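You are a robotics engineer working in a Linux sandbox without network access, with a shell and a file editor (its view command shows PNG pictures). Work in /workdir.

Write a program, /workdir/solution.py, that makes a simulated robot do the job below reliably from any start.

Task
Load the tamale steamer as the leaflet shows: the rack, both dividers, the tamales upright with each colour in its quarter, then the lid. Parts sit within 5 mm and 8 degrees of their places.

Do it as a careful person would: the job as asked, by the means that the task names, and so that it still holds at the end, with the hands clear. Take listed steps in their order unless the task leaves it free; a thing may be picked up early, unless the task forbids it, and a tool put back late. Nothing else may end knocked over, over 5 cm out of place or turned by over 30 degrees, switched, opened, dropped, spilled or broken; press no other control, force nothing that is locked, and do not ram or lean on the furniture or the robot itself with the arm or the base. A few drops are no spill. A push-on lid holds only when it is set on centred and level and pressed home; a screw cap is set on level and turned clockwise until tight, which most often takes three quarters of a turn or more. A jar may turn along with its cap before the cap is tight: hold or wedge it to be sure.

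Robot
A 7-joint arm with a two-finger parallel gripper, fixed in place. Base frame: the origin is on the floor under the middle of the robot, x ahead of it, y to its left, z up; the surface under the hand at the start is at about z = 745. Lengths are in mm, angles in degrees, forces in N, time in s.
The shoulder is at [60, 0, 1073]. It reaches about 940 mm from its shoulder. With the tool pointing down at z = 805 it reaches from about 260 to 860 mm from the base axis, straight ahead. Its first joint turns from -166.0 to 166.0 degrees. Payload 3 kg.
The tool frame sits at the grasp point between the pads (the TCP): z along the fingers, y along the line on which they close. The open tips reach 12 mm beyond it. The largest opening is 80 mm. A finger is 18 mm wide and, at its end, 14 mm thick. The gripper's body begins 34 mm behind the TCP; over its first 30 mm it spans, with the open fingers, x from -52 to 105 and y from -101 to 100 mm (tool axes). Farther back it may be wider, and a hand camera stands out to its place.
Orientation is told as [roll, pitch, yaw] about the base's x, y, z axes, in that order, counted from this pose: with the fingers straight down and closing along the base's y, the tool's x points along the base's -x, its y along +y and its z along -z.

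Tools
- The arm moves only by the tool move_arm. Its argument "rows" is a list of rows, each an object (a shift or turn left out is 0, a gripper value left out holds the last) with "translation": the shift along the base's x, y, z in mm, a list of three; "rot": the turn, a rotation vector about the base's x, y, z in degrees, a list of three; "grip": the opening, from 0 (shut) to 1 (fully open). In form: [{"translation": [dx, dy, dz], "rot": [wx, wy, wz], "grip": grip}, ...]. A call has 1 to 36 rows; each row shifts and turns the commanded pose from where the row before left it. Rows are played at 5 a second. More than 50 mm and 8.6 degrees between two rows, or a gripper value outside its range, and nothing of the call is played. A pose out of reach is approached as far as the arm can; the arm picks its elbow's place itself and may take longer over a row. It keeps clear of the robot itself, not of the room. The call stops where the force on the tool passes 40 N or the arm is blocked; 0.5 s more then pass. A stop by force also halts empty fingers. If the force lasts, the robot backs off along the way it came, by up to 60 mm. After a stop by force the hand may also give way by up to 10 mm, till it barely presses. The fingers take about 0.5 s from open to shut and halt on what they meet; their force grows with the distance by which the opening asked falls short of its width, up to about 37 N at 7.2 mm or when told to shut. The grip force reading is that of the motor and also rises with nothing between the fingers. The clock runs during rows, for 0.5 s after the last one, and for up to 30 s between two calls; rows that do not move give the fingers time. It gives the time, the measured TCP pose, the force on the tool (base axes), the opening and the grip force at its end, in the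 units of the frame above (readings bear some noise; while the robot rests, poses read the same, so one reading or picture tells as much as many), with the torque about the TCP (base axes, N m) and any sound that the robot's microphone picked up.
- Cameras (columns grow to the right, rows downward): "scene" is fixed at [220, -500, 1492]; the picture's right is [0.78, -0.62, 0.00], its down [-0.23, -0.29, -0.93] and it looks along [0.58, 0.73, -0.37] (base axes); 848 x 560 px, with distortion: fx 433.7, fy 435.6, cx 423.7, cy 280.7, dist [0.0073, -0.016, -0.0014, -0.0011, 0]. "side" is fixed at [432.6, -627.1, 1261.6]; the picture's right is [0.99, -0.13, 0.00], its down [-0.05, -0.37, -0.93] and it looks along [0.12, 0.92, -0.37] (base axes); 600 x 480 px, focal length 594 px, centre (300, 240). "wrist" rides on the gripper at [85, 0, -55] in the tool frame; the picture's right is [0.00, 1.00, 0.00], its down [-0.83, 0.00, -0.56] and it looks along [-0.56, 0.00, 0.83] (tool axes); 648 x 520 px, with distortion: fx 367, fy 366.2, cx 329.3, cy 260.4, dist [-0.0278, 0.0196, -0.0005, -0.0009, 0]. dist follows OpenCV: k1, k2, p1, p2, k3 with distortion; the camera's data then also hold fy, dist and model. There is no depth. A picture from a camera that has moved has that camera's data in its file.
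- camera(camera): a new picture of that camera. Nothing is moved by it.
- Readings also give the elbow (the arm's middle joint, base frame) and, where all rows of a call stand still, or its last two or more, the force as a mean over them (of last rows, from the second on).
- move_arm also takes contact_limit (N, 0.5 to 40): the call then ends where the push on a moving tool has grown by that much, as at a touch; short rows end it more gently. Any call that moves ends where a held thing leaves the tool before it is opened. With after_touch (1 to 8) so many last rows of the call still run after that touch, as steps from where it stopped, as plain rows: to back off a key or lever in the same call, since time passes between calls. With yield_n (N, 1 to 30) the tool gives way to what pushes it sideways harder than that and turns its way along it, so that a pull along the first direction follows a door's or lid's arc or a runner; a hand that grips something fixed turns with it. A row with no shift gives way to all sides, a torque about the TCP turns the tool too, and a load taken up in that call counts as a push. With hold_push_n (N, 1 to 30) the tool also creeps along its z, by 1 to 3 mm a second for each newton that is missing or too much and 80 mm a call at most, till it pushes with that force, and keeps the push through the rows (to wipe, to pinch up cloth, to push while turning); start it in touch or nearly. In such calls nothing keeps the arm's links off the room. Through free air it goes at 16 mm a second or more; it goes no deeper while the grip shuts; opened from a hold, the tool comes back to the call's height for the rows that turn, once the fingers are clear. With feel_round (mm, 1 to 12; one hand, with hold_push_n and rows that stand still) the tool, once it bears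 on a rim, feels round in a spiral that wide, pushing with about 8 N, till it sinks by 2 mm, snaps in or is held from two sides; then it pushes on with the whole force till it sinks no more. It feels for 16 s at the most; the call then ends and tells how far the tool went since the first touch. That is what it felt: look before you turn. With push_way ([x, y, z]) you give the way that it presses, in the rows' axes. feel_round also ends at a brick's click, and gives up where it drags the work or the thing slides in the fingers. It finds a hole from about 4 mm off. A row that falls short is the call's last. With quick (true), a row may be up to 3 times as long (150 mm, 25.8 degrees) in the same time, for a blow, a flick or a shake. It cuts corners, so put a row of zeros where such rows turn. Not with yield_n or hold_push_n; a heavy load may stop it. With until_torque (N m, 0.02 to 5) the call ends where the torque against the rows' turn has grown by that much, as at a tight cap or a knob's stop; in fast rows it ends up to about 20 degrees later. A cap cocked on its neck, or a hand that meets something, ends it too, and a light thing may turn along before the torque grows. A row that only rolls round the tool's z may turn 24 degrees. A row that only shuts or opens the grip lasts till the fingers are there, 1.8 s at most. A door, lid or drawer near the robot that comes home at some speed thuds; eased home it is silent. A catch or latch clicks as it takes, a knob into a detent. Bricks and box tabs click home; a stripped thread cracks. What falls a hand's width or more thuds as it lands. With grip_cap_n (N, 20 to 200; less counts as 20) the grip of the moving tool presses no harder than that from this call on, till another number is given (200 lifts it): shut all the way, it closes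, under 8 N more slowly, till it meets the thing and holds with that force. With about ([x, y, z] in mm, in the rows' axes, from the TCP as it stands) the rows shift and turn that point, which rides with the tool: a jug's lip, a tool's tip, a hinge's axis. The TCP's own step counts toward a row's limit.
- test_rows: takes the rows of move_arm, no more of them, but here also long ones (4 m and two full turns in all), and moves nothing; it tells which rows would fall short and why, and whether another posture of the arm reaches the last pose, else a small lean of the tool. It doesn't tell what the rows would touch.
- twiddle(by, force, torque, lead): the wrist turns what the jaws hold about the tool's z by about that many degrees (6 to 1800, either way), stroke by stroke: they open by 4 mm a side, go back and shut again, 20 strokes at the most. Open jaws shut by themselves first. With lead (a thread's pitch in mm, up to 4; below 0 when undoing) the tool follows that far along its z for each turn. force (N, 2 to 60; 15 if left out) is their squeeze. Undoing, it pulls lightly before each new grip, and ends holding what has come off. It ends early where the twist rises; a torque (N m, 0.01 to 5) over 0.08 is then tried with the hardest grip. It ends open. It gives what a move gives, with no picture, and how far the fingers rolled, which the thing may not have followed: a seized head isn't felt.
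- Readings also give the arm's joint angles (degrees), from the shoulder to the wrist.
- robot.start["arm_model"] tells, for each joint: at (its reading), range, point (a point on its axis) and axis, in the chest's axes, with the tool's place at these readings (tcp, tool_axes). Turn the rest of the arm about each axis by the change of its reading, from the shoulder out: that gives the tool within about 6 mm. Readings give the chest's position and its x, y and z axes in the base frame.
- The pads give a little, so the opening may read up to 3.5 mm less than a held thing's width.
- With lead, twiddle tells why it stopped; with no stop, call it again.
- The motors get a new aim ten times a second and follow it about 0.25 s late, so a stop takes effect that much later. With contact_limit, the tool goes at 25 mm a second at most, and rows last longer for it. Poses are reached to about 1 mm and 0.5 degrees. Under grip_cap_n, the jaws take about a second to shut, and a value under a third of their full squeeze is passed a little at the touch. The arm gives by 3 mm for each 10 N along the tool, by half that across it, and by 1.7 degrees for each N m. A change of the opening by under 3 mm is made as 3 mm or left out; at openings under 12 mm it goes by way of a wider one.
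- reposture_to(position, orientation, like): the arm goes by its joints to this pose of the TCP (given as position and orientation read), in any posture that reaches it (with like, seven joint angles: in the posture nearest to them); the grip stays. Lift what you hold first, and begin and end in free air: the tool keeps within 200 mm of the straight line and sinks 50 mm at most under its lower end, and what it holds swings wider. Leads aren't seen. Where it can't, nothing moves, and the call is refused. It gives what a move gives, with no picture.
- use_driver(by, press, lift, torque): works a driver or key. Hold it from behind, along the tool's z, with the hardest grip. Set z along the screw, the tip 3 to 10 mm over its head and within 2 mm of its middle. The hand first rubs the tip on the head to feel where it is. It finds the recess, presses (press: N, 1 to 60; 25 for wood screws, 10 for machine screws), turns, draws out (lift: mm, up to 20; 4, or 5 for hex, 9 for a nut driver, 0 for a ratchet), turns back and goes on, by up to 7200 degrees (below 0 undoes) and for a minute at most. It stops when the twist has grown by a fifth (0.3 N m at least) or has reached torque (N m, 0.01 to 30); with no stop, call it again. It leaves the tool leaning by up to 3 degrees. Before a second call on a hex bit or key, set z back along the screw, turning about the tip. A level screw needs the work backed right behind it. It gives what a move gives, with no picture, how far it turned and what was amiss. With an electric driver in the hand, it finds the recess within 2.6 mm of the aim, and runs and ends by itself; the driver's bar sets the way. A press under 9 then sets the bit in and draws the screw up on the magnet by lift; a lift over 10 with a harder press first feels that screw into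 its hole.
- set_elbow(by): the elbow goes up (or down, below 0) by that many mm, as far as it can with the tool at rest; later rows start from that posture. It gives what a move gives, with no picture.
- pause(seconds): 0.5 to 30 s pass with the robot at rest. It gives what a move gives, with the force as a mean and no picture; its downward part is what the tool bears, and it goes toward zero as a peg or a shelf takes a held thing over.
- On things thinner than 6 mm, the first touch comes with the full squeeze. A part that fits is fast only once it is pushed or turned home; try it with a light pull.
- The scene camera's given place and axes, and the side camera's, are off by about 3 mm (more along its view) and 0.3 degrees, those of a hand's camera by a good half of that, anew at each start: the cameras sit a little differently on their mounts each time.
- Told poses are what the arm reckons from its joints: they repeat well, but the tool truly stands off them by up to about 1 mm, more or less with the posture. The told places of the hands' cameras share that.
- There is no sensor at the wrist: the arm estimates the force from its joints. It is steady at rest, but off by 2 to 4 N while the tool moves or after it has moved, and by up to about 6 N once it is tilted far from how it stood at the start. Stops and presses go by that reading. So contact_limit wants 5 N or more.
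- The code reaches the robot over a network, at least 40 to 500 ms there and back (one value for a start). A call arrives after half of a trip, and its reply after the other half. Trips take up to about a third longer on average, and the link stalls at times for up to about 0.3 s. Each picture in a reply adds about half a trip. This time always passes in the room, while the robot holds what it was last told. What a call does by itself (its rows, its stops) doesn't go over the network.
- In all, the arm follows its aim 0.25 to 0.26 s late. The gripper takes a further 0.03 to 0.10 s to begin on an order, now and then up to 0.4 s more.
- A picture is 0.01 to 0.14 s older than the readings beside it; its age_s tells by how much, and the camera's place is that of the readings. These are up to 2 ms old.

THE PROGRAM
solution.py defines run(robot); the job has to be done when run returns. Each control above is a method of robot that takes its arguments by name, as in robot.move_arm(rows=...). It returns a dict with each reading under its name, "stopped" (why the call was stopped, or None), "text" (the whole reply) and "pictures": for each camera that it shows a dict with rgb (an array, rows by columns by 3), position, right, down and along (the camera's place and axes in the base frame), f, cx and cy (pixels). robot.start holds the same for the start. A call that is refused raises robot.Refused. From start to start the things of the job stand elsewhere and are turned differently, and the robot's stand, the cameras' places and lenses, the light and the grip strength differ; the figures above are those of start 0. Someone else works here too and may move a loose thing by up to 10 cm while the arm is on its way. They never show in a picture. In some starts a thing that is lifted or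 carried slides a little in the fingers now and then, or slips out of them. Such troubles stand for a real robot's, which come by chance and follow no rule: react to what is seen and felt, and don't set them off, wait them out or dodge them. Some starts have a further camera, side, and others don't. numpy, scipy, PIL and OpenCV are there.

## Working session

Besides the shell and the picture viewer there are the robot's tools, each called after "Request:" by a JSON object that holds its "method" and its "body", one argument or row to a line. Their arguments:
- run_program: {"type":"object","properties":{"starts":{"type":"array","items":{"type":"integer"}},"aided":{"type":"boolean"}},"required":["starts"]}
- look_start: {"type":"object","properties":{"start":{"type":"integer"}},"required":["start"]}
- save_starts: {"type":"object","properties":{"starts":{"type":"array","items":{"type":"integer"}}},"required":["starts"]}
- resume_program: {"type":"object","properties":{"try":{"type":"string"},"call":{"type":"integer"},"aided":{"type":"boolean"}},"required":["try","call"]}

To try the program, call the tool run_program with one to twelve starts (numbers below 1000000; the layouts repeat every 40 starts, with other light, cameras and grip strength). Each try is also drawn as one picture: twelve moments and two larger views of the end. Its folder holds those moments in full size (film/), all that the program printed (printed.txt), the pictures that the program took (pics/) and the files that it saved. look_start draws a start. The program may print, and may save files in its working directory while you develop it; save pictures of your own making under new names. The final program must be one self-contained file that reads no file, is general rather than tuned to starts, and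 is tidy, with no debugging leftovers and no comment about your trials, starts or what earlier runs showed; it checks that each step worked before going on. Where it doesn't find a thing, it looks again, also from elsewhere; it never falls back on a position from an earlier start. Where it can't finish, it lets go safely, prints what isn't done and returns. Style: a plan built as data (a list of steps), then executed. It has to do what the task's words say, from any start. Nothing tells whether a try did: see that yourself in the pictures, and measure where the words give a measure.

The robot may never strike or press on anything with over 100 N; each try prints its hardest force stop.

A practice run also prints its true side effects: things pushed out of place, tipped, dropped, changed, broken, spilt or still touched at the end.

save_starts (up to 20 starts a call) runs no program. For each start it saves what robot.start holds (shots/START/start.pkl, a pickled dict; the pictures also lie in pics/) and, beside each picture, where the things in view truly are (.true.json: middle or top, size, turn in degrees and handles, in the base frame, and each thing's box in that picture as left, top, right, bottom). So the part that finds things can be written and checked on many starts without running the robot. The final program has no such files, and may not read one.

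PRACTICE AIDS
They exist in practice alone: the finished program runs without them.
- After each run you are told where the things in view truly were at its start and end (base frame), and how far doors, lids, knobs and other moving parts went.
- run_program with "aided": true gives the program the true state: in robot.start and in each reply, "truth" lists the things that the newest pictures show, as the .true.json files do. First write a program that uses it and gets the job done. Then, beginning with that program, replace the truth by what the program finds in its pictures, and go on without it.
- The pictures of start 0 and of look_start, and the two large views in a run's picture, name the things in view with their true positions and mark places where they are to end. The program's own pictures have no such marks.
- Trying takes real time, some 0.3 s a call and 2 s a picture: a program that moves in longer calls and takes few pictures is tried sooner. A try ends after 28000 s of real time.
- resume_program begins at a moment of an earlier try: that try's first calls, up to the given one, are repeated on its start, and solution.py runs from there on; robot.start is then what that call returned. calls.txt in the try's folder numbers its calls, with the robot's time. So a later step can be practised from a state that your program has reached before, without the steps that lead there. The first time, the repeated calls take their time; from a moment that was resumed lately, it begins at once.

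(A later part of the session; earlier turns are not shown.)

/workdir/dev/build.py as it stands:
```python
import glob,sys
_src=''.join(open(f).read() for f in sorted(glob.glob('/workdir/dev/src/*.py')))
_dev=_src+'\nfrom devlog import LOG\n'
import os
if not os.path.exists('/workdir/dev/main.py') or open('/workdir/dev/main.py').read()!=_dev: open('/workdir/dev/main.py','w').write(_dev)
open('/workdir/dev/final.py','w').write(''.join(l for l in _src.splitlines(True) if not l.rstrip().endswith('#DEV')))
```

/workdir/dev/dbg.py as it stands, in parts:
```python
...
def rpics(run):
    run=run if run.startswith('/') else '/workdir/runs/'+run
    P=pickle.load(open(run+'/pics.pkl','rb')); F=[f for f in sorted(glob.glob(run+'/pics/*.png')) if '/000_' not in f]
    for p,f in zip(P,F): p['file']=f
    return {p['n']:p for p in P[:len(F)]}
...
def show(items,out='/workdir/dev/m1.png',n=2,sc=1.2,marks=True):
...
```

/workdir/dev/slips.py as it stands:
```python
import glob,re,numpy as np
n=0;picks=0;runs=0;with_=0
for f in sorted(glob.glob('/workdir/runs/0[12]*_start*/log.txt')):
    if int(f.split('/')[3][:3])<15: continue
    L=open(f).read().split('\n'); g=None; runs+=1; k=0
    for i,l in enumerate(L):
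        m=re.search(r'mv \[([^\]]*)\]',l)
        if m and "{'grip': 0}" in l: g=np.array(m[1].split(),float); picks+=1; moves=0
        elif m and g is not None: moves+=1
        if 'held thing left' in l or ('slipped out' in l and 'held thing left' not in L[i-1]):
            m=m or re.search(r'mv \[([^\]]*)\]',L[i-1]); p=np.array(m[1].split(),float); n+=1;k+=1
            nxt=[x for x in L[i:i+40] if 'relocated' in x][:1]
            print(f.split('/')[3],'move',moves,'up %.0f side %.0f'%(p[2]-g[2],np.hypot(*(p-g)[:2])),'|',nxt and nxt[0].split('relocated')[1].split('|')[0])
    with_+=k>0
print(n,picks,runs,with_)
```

```bash
cd /workdir && python3 dev/slips.py | awk '{print $1,$3,$5,$7,$9,$10}' | column -c 200 | head -24; for s in 36 38 5 25 0 3 7; do echo "== $s"; grep -e FORCED -e relocated -e 'hover rack' -e 'hover lid' -e 'grip rack' -e 'grip lid' -e 'check lid' runs/032_start$s/log.txt | cut -c1-150 | uniq -f1 | head -16; done
```

```text
== 36
[26] grip rack load [0. 0. 0.] 1.29 [ 0.  0. 75.] D423 bend27 roll7 tw-24
[28] hover rack [385.  383.3 784.3] yaw -54.6 tilt 5.1 | true [-1.   1.3 -1.7] dyaw 0.4 tilt 5 moved [0.2 0.6 1. ]
[36] FORCED drop rack 115.49
[43] relocated rack [461.1 173.  876.6] yaw 36.7 tilt 25.3 | true [-1.9  2.  -1.4] dyaw -2.3 tilt 25
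[47] grip rack load [0. 0. 0.] 1.30 [ 0.  0. 75.] D404 bend49 roll20 tw-15
[49] hover rack [461.6 172.4 876. ] yaw 36.6 tilt 25.3 | true [-1.4  1.4 -2. ] dyaw -2.4 tilt 25 moved [ 0.5 -0.7 -0.5]
[57] FORCED drop rack 158.82
[102] relocated rack NONE
== 38
[26] grip rack load [0. 0. 0.] 1.28 [ 0.  0. 75.] D451 bend28 roll0 tw-15
[28] hover rack [110.6 532.4 789.6] yaw -20.4 tilt 0.2 | true [-0.4  0.4 -0.4] dyaw -0.4 tilt 0 moved [-1.3 -3.  -0.6]
[36] FORCED drop rack 166.88
[43] relocated rack [241.2 377.7 800. ] yaw -42.0 tilt 9.3 | true [ 0.2  0.7 -0. ] dyaw 0.0 tilt 9
[47] grip rack load [0. 0. 0.] 1.30 [ 0.  0. 75.] D339 bend23 roll16 tw-38
[49] hover rack [240.6 377.3 800.1] yaw -42.0 tilt 9.4 | true [-0.4  0.3  0.1] dyaw 0.0 tilt 9 moved [-0.6 -0.4  0.1]
[57] FORCED drop rack 158.37
[64] relocated rack [263.9 394.9 800.5] yaw -42.5 tilt 12.4 | true [-0.1 -0.1 -0.5] dyaw 0.5 tilt 12
[71] relocated rack [264.2 394.8 800.6] yaw -42.6 tilt 12.4 | true [ 0.2 -0.2 -0.4] dyaw 0.4 tilt 12
[78] relocated rack [264.  394.9 800.9] yaw -42.6 tilt 12.4 | true [-0.  -0.1 -0.1] dyaw 0.4 tilt 12
[85] relocated rack [263.7 395.1 800.4] yaw -42.6 tilt 12.4 | true [-0.3  0.1 -0.6] dyaw 0.4 tilt 12
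[92] relocated rack [263.8 394.8 800.6] yaw -42.5 tilt 12.3 | true [-0.2 -0.2 -0.4] dyaw 0.5 tilt 12
[99] relocated rack [263.7 394.7 800.7] yaw -42.6 tilt 12.4 | true [-0.3 -0.3 -0.3] dyaw 0.4 tilt 12
[106] relocated rack [263.7 394.9 800.5] yaw -42.6 tilt 12.4 | true [-0.3 -0.1 -0.5] dyaw 0.4 tilt 12
== 5
[28] grip rack load [0. 0. 0.] 1.26 [ 0.  0. 75.] D432 bend20 roll4 tw-30
[30] hover rack [162.1 528.  785.3] yaw -34.7 tilt 5.2 | true [ 1.1 -2.  -0.7] dyaw 0.3 tilt 5 moved [0.3 0.7 1.4]
[38] FORCED drop rack 114.62
[82] relocated rack NONE
== 25
[41] grip rack load [0. 0. 0.] 1.46 [ 0.  0. 75.] D341 bend15 roll11 tw10
[43] hover rack [414.  248.9 784.6] yaw -119.5 tilt 5.2 | true [ 1.   1.9 -1.4] dyaw 0.5 tilt 5 moved [ 1.  -2.7  3.5]
[51] FORCED drop rack 231.78
[58] relocated rack [456.4 124.4 822.7] yaw 3.4 tilt 34.3 | true [ 0.4  1.4 -1.3] dyaw 4.4 tilt 34
[62] grip rack load [0. 0. 0.] 7.57 [ 0.  0. 75.] D287 bend5 roll52 tw-2
[64] hover rack [456.8 124.5 822.7] yaw 3.4 tilt 34.4 | true [ 0.8  1.5 -1.3] dyaw 4.4 tilt 34 moved [ 0.4  0.1 -0. ]
[72] FORCED drop rack 210.22
[79] relocated rack [456.4  81.1 815.3] yaw 15.0 tilt 40.4 | true [ 0.4  1.1 -0.7] dyaw -0.0 tilt 40
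[86] relocated rack [456.3  81.  815.4] yaw 14.9 tilt 40.4 | true [ 0.3  1.  -0.6] dyaw -0.1 tilt 40
[93] relocated rack [456.9  81.1 815.6] yaw 15.0 tilt 40.4 | true [ 0.9  1.1 -0.4] dyaw 0.0 tilt 40
[100] relocated rack [456.4  81.  815.3] yaw 15.0 tilt 40.4 | true [ 0.4  1.  -0.7] dyaw -0.0 tilt 40
[107] relocated rack [456.4  81.1 815.4] yaw 15.0 tilt 40.4 | true [ 0.4  1.1 -0.6] dyaw -0.0 tilt 40
[114] relocated rack [456.4  81.1 815.6] yaw 15.0 tilt 40.4 | true [ 0.4  1.1 -0.4] dyaw -0.0 tilt 40
[121] relocated rack [456.5  81.  815.4] yaw 15.0 tilt 40.4 | true [ 0.5  1.  -0.6] dyaw -0.0 tilt 40
== 0
[40] grip rack load [0. 0. 0.] 1.33 [ 0.  0. 75.] D506 bend37 roll4 tw41
[42] hover rack [223.  553.9 785.2] yaw -59.3 tilt 5.3 | true [-1.   0.9 -0.8] dyaw -0.3 tilt 5 moved [ 1.4 -1.2 -0.1]
[50] FORCED drop rack 249.82
[57] relocated rack [386.6 475.9 789.5] yaw -55.9 tilt 0.6 | true [-0.4  0.9 -0.5] dyaw 0.1 tilt 0
[61] grip rack load [0. 0. 0.] 1.36 [ 0.  0. 75.] D488 bend31 roll0 tw68
[63] hover rack [386.4 476.2 789.9] yaw -55.9 tilt 0.6 | true [-0.6  1.2 -0.1] dyaw 0.1 tilt 0 moved [-0.1  0.2  0.4]
[71] FORCED drop rack 230.12
[78] relocated rack [403.5 445.9 795.4] yaw -69.5 tilt 7.1 | true [-0.5  0.9 -0.6] dyaw -0.5 tilt 7
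[82] grip rack load [0. 0. 0.] 1.28 [ 0.  0. 75.] D493 bend38 roll6 tw49
[84] hover rack [403.2 446.1 795.4] yaw -69.6 tilt 7.2 | true [-0.8  1.1 -0.6] dyaw -0.6 tilt 7 moved [-0.2  0.1 -0. ]
[176] relocated green tamale [564.  441.5 773. ] yaw -0.8 tilt 90.0 | true [-0.   1.5  0. ] dyaw 0.2 tilt 90
[183] relocated green tamale [563.8 441.5 773. ] yaw -0.8 tilt 90.0 | true [-0.2  1.5  0. ] dyaw 0.2 tilt 90
[190] relocated green tamale [563.9 441.2 773. ] yaw -0.8 tilt 90.0 | true [-0.1  1.2  0. ] dyaw 0.2 tilt 90
[197] relocated green tamale [564.1 441.4 773. ] yaw -0.8 tilt 90.0 | true [0.1 1.4 0. ] dyaw 0.2 tilt 90
[204] relocated green tamale [564.  441.2 773. ] yaw -0.8 tilt 90.0 | true [0.  1.2 0. ] dyaw 0.2 tilt 90
[211] relocated green tamale [564.3 441.4 773. ] yaw -0.8 tilt 90.0 | true [0.3 1.4 0. ] dyaw 0.2 tilt 90
== 3
[26] grip rack load [0. 0. 0.] 1.37 [ 0.  0. 75.] D414 bend24 roll8 tw-5
[28] hover rack [158.6 491.6 784.4] yaw -4.4 tilt 5.4 | true [ 0.6  1.6 -1.6] dyaw 0.6 tilt 5 moved [0.8 0.3 1.3]
[36] FORCED drop rack 85.35
[43] relocated rack [424.3 343.  903. ] yaw -35.7 tilt 0.1 | true [ 0.3  1.  -1. ] dyaw 0.3 tilt 0
[50] grip rack load [0. 0. 0.] 0.18 [ 0.  0. 75.] D419 bend41 roll0 tw11
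[52] hover rack [424.8 343.  903. ] yaw -35.8 tilt 0.3 | true [ 0.8  1.  -1. ] dyaw 0.2 tilt 0 moved [ 0.6  0.2 -0. ]
[133] relocated green tamale [431.  464.2 804. ] yaw 0.0 tilt 0.0 | true [0.  1.2 0. ] dyaw 28.0 tilt 0
[287] relocated pink tamale [561.7 182.1 804. ] yaw 0.0 tilt 0.0 | true [0.7 1.1 0. ] dyaw -18.0 tilt 0
[345] relocated yellow tamale [596.5 252.2 804. ] yaw 0.0 tilt 0.0 | true [-0.5  1.2  0. ] dyaw -13.0 tilt 0
[355] relocated yellow tamale [597.2 252.  804. ] yaw 0.0 tilt 0.0 | true [0.2 1.  0. ] dyaw -13.0 tilt 0
[372] relocated yellow tamale [602.1 242.9 804. ] yaw 0.0 tilt 0.0 | true [1.1 0.9 0. ] dyaw -14.0 tilt 0
[381] relocated yellow tamale [601.7 242.9 804. ] yaw 0.0 tilt 0.0 | true [0.7 0.9 0. ] dyaw -14.0 tilt 0
[427] grip lid load [0. 0. 0.] 1.77 [ 0.  0. 43.] D615 bend45 roll1 tw26
[429] hover lid [749.3  72.5 777.5] yaw 0.0 tilt 0.0 | true [1.3 1.5 0.5] dyaw 44.0 tilt 0 moved [-0.7  1.8  2. ]
[437] FORCED drop lid 185.04
[444] relocated lid [634.9 175.3 777.5] yaw 0.0 tilt 0.0 | true [-0.1  0.3  0.5] dyaw -40.0 tilt 0
== 7
[28] grip rack load [0. 0. 0.] 1.39 [ 0.  0. 75.] D473 bend28 roll7 tw2
[30] hover rack [507.4 343.  784.1] yaw -129.9 tilt 5.2 | true [ 2.4  0.  -1.9] dyaw 0.1 tilt 5 moved [ 0.6 -0.9  1.7]
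[38] FORCED drop rack 171.13
[45] relocated rack [545.6 170.5 827.6] yaw -9.0 tilt 50.8 | true [ 1.6  0.5 -1.4] dyaw -9.0 tilt 51
[49] grip rack load [0. 0. 0.] 1.60 [ 0.  0. 75.] D390 bend18 roll62 tw-39
[52] hover rack [546.4 169.9 828.1] yaw -9.1 tilt 50.9 | true [ 2.4 -0.1 -0.9] dyaw -9.1 tilt 51 moved [ 0.8 -0.7  0.5]
[60] FORCED drop rack 236.87
[67] relocated rack [507.4 155.4 815.3] yaw -2.2 tilt 42.9 | true [ 1.4  0.4 -1.7] dyaw -0.2 tilt 43
[71] grip rack load [0. 0. 0.] 35.97 [ 0.  0. 75.] D308 bend-16 roll54 tw-14
[74] hover rack [507.9 155.5 816.3] yaw -2.3 tilt 42.9 | true [ 1.9  0.5 -0.7] dyaw -0.3 tilt 43 moved [0.5 0.  0.9]
[108] relocated lower divider [705.7 185.5 771.8] yaw -81.3 tilt 44.0 | true [  8.7 -13.5   1.8] dyaw -2.3 tilt 88
[115] relocated lower divider [703.9 198.4 769.9] yaw -81.0 tilt 47.4 | true [ 6.9 -0.6 -0.1] dyaw -2.0 tilt 88
[122] relocated lower divider [702.3 202.1 767.7] yaw -81.1 tilt 51.1 | true [ 5.3  3.1 -2.3] dyaw -2.1 tilt 88
[129] relocated lower divider [701.4 203.8 765.1] yaw -81.1 tilt 55.2 | true [ 4.4  4.8 -4.9] dyaw -2.1 tilt 88
[136] relocated lower divider [701.3 203.5 763.4] yaw -81.2 tilt 57.8 | true [ 4.3  4.5 -6.6] dyaw -2.2 tilt 88
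[143] relocated lower divider [700.9 203.9 761.7] yaw -81.3 tilt 60.4 | true [ 3.9  4.9 -8.3] dyaw -2.3 tilt 88bash: column: command not found
```

```bash
cd /workdir && python3 dev/slips.py | awk '{printf "%s m%s up%s side%s %s; ", substr($1,1,3),$3,$5,$7,$10} END {print ""}'; for s in 0 3; do echo "== $s"; grep -e FORCED -e 'relocated lid' -e 'hover lid' -e 'grip lid' -e 'check lid' runs/032_start$s/log.txt | cut -c1-150 | uniq -f1 | tail -n +3 | head -12; done; cd dev; cat > t14.py <<'EOF'
from dbg import *
def after(run,word,k=-1):
    n=[int(l[1:l.index(']')]) for l in open(f'/workdir/runs/{run}/log.txt') if 'FORCED drop '+word in l][k]
    return run,min(x for x in rpics(run) if x>n)
I=[after('032_start5','rack'),after('032_start38','rack'),after('032_start25','rack'),after('032_start36','rack'),after('032_start0','lid'),after('032_start3','lid')]
print(I); show(I,n=3,sc=0.8,marks=False)
EOF
python3 t14.py
```

```text
015 m4 up49 side0 ; 016 m2 up59 side0 divider; 016 m2 up152 side2 divider; 016 m2 up168 side2 ; 017 m2 up156 side6 tamale; 017 m2 up91 side1 tamale; 017 m1 up27 side0 tamale; 017 m2 up164 side1 tamale; 017 m2 up163 side1 tamale; 017 m1 up24 side0 tamale; 021 m5 up167 side509 tamale; 021 m1 up30 side0 tamale; 021 m1 up30 side1 tamale; 021 m2 up115 side1 tamale; 021 m2 up79 side1 tamale; 021 m2 up143 side1 tamale; 022 m1 up30 side1 [; 022 m2 up167 side125 tamale; 022 m1 up30 side0 divider; 022 m1 up30 side0 tamale; 022 m2 up91 side1 tamale; 022 m2 up156 side6 divider; 023 m1 up30 side1 divider; 023 m2 up90 side1 divider; 024 m2 up167 side2 tamale; 024 m2 up158 side86 tamale; 024 m2 up90 side0 tamale; 024 m2 up83 side1 tamale; 026 m1 up30 side0 tamale; 026 m1 up23 side0 tamale; 026 m2 up83 side1 [123.1; 026 m1 up24 side0 tamale; 026 m2 up76 side1 [; 026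 m2 up157 side53 tamale; 026 m1 up30 side2 [384.4; 026 m1 up23 side1 tamale; 026 m1 up28 side1 tamale; 028 m1 up31 side0 divider; 38 m102 up side ; 
== 0
[519] grip lid load [0. 0. 0.] 2.53 [ 0.  0. 43.] D682 bend60 roll2 tw72
[521] hover lid [805.5  69.5 777.5] yaw 0.0 tilt 0.0 | true [-0.5  3.5  0.5] dyaw -44.0 tilt 0 moved [-0.4  0.2 -0.7]
[529] FORCED drop lid 45.30
[536] relocated lid [573.7 298.3 881.6] yaw 0.0 tilt 4.4 | true [-91.3 113.3  40.6] dyaw 10.0 tilt 57
[543] check lid [578.5 297.3 886.2] yaw -0.1 tilt 3.4 | true [-86.5 112.3  45.2] dyaw 9.9 tilt 57 inpot [  0.7  -0.4 108.8] -44.5
[544] grip lid load [0. 0. 0.] 0.24 [ 0.  0. 43.] D505 bend41 roll3 tw79
[546] hover lid [576.2 303.7 894.7] yaw -0.1 tilt 1.2 | true [-88.8 118.7  53.7] dyaw 9.9 tilt 57 moved [-2.3  5.5  8.4]
[557] relocated lid [579.2 299.4 882.7] yaw -0.1 tilt 0.3 | true [-85.8 114.4  41.7] dyaw 9.9 tilt 57
[563] check lid NONE 
[567] relocated lid [580.1 299.  882.8] yaw -0.1 tilt 1.6 | true [-84.9 114.   41.8] dyaw 9.9 tilt 57
[573] check lid [579.7 299.  886.6] yaw -0.1 tilt 2.1 | true [-85.3 114.   45.6] dyaw 9.9 tilt 57 inpot [  0.5   0.6 109.1] -44.5
[574] grip lid load [0. 0. 0.] 0.27 [ 0.  0. 43.] D518 bend45 roll2 tw77
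== 3
[429] hover lid [749.3  72.5 777.5] yaw 0.0 tilt 0.0 | true [1.3 1.5 0.5] dyaw 44.0 tilt 0 moved [-0.7  1.8  2. ]
[437] FORCED drop lid 185.04
[444] relocated lid [634.9 175.3 777.5] yaw 0.0 tilt 0.0 | true [-0.1  0.3  0.5] dyaw -40.0 tilt 0
[448] grip lid load [0. 0. 0.] 1.84 [ 0.  0. 43.] D518 bend31 roll0 tw-17
[450] hover lid [636.1 175.8 777.5] yaw 0.0 tilt 0.0 | true [1.1 0.8 0.5] dyaw -40.0 tilt 0 moved [1.2 0.5 0. ]
[458] FORCED drop lid 120.78
[502] relocated lid NONETraceback (most recent call last):
  File "/workdir/dev/t14.py", line 5, in <module>
    I=[after('032_start5','rack'),after('032_start38','rack'),after('032_start25','rack'),after('032_start36','rack'),after('032_start0','lid'),after('032_start3','lid')]
       ~~~~~^^^^^^^^^^^^^^^^^^^^^
  File "/workdir/dev/t14.py", line 4, in after
    return run,min(x for x in rpics(run) if x>n)
               ~~~^^^^^^^^^^^^^^^^^^^^^^^^^^^^^^
ValueError: min() iterable argument is empty
```

View /workdir/dev/m1.png

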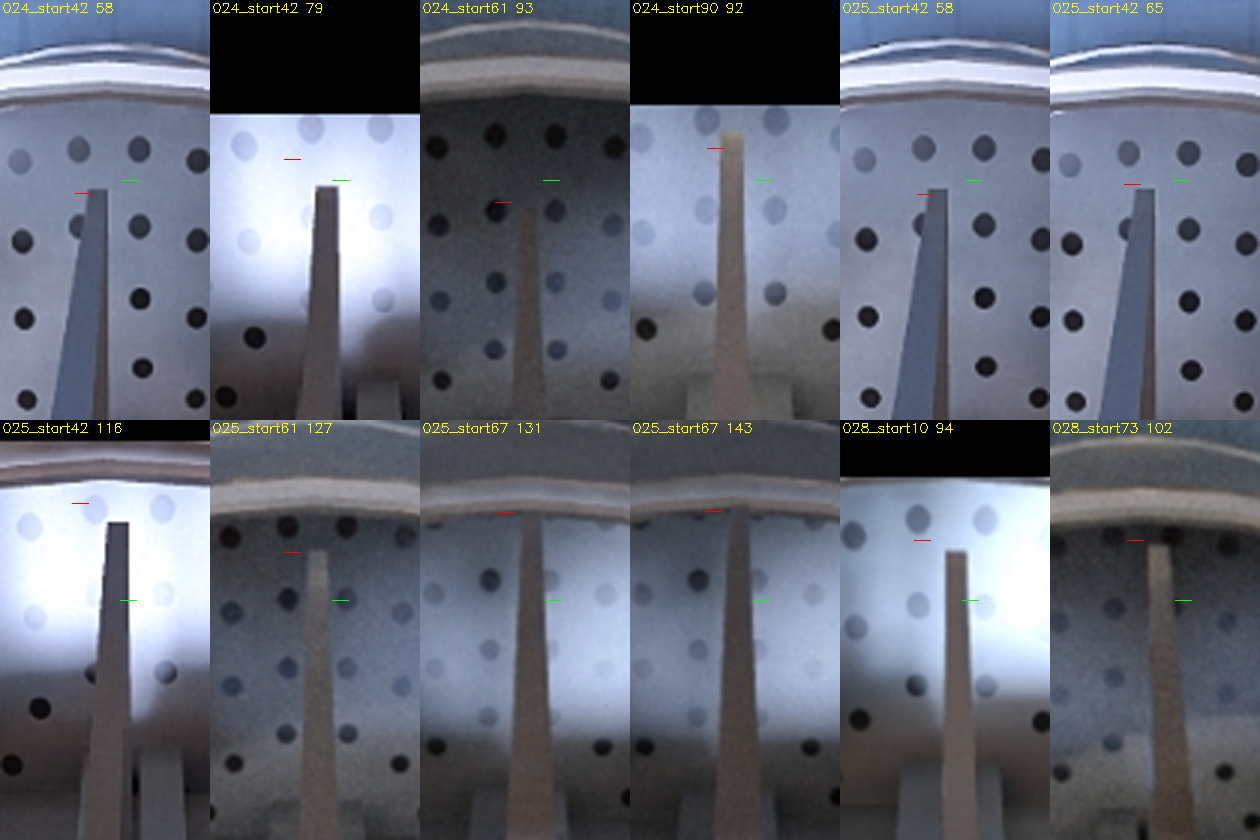

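```bash
cd /workdir; ls; ls dev dev/src dev/src_ctx8; wc -l dev/src/*; diff -r dev/src dev/src_ctx8 | head -300
```

```text
dev
pics
runs
shots
solution.py
start0
dev:
__pycache__
base.py
bias.py
build.py
cal21.npy
cam.py
colours.pkl
colours.py
colplot.py
cover.py
cover2.py
dbg.py
devlog.py
divbias.py
divvar.py
e027.txt
e030.txt
e031.txt
e1.py
e2.py
e3.py
e4.py
ed.py
endscore.py
entry.py
exp1.py
exp2.py
far.py
far2.py
final.py
hook.py
leafplane.npy
m1.png
m2.png
main.py
mont.py
mounts.pkl
moved.py
moved0.py
page.png
place_stats.py
rackchk.py
rec.py
resid.py
score.py
sim.py
slips.py
src
src_ctx3
src_ctx4
src_ctx5
src_ctx6
src_ctx7
src_ctx8
summ.py
summ2.py
t1.py
t10.py
t11.py
t12.py
t13.py
t14.py
t2.py
t3.py
t4.py
t5.py
t6.py
t7.py
t8.py
t9.py
test_find.py
tile.py
tip.py
tip2.py
tipdata.pkl
tipdata.py
track.py
tune.py
wrapper.py

dev/src:
05_header.py
10_geometry.py
20_vision.py
30_parts.py
35_find.py
40_hand.py
45_things.py
50_arm.py
60_job.py

dev/src_ctx8:
05_header.py
10_geometry.py
20_vision.py
30_parts.py
35_find.py
40_hand.py
45_things.py
50_arm.py
60_job.py
    7 dev/src/05_header.py
  106 dev/src/10_geometry.py
  225 dev/src/20_vision.py
  102 dev/src/30_parts.py
  263 dev/src/35_find.py
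  155 dev/src/40_hand.py
  236 dev/src/45_things.py
  117 dev/src/50_arm.py
  658 dev/src/60_job.py
 1869 total
diff -r dev/src/35_find.py dev/src_ctx8/35_find.py
95,99d94
< def ranked(shape, views, poses, blur=0.7):
<     """The poses, with those first that the pictures speak for most."""
<     return sorted(poses, key=lambda pose: -evidence(shape, views, pose, pose.p[None], pose.R[None], blur)[0])
< 
< 
102c97,98
<     best = ranked(shape, views, [fit(shape, views, guess, spread, **keywords) for guess in guesses])[0]
---
>     poses = [fit(shape, views, guess, spread, **keywords) for guess in guesses]
>     best = max(poses, key=lambda pose: evidence(shape, views, pose, pose.p[None], pose.R[None], 0.7)[0])
150,155d145
< def lid_shows(views, pose):
<     """Whether both the lid's edges and its dark knob are seen at this pose."""
<     return all(max(agreement(lid_shape, [view], pose, kind) for view in views) > least
<                for kind, least in ((None, 0.55), ("dark", 0.5)))
< 
< 
158,167c148,149
<     lid = best_fit(lid_shape, views, guesses, (4, 4, 3, 1.5, 1.5, 0), 0)
<     return lid if lid and lid_shows(views, lid) else None
< 
< 
< def perches(shape, view, near):
<     """The likeliest poses of a round part that rests on other things near a place, raised or tilted."""
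<     tilts = [np.zeros(3)] + [size * direction(way) for size in (20, 40) for way in range(0, 360, 45)]
<     guesses = [search(shape, [view], Pose((*near.p[:2], BOARD_TOP + height), turn(tilt)), (110, 110), 10)[0]
<                for height in np.linspace(0, POT_HEIGHT, 7) for tilt in tilts]
<     return ranked(shape, [view], [fit(shape, [view], guess, (6, 6, 12, 8, 8, 0)) for guess in ranked(shape, [view], guesses, 4)[:8]])
---
>     lid = best_fit(lid_shape, views, guesses, (4, 4, 3, 1.5, 1.5, 0), 0.55)
>     return lid if lid and max(agreement(lid_shape, [view], lid, "dark") for view in views) > 0.5 else None
179a162
>     guesses.sort(key=lambda guess: -evidence(divider_shape, views, guess, guess.p[None], guess.R[None], 2)[0])
181c164
<     return best_fit(divider_shape, views, ranked(divider_shape, views, guesses, 2)[:4], spread, 0.35, blurs=(2, 0.7), frame=near.R)
---
>     return best_fit(divider_shape, views, guesses[:4], spread, 0.35, blurs=(2, 0.7), frame=near.R)
252c235
<         guess = ranked(shape, [view], guesses, 2)[0]
---
>         guess = max(guesses, key=lambda g: evidence(shape, [view], g, g.p[None], g.R[None], 2)[0])
diff -r dev/src/45_things.py dev/src_ctx8/45_things.py
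43,46d42
<     def find_again(self, view, near):
<         """The pose of a part that has been moved or dropped near a place, or None."""
<         return self.refit(view, near) or self.find([view], near, (130, 130))
< 
65,68d60
<     def find_again(self, view, near):
<         return super().find_again(view, near) or next(
<             filter(None, (fit_rack(view, guess) for guess in perches(rack_shape, view, near))), None)
< 
218,221d209
< 
<     def find_again(self, view, near):
<         return super().find_again(view, near) or next(
<             (pose for pose in perches(lid_shape, view, near) if lid_shows([view], pose)), None)
diff -r dev/src/60_job.py dev/src_ctx8/60_job.py
36c36
<             if part.pose and part is not self.arm.held:
---
>             if part.pose and part is not self.arm.held and (part is self.lid or not part.loaded):
179c179
<                 part.pose = part.find_again(view, near)
---
>                 part.pose = part.refit(view, near) or part.find([view], near, (130, 130))
218,220c218,219
<         """Takes the pot's place and turn from straight above, unless its rim is covered; returns the picture."""
<         if any(part.pose and apart(part.pose.p, self.pot.p) < 150 and part.pose.p[2] > self.pot.p[2] + DECK
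<                for part in (self.rack, self.lid)):
---
>         """Takes the pot's place and turn from straight above, unless the lid hides it; returns the picture."""
>         if self.lid.loaded:
```

```bash
cd /workdir; cat dev/build.py; cat dev/wrapper.py; cat dev/hook.py
```

```text
import glob,sys
_src=''.join(open(f).read() for f in sorted(glob.glob('/workdir/dev/src/*.py')))
_dev=_src+'\nfrom devlog import LOG\n'
import os
if not os.path.exists('/workdir/dev/main.py') or open('/workdir/dev/main.py').read()!=_dev: open('/workdir/dev/main.py','w').write(_dev)
open('/workdir/dev/final.py','w').write(''.join(l for l in _src.splitlines(True) if not l.rstrip().endswith('#DEV')))
import sys,os; sys.path.insert(0,'/workdir/dev')
import main, devlog, time
if os.path.exists('/workdir/dev/hook.py'): exec(open('/workdir/dev/hook.py').read())
def run(robot):
    t=time.time(); c=time.process_time()
    try: main.run(devlog.Rec(robot))
    finally: devlog.LOG.say('end real',time.time()-t,'cpu',time.process_time()-c)
# forced drops of the rack and the lid on their way
import numpy as np
_follow = main.Arm.follow; left = {'rack': 2, 'lid': 3}; rng = []
def follow(self, poses):
    h = self.held
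    if h and left.get(h.name) and len(poses) > 8 and main.apart(poses[0].p, poses[-1].p) > 100:
        if not rng: rng.append(np.random.default_rng(int(abs(self.pose.p[0]*1000+self.pose.p[1]*77))))
        left[h.name] -= 1
        d = np.array([main.apart(p.p, poses[-1].p) for p in poses]); want = rng[0].uniform(0, min(d[0], 260))
        k = int(np.argmin(abs(d - want)))
        _follow(self, poses[:k+1]); devlog.LOG.say('FORCED drop', h.name, d[k])
        self.held = None; self.grip(60); self.held = h; self.grip(0)
    return _follow(self, poses)
main.Arm.follow = follow
main.TRIES = 9
```

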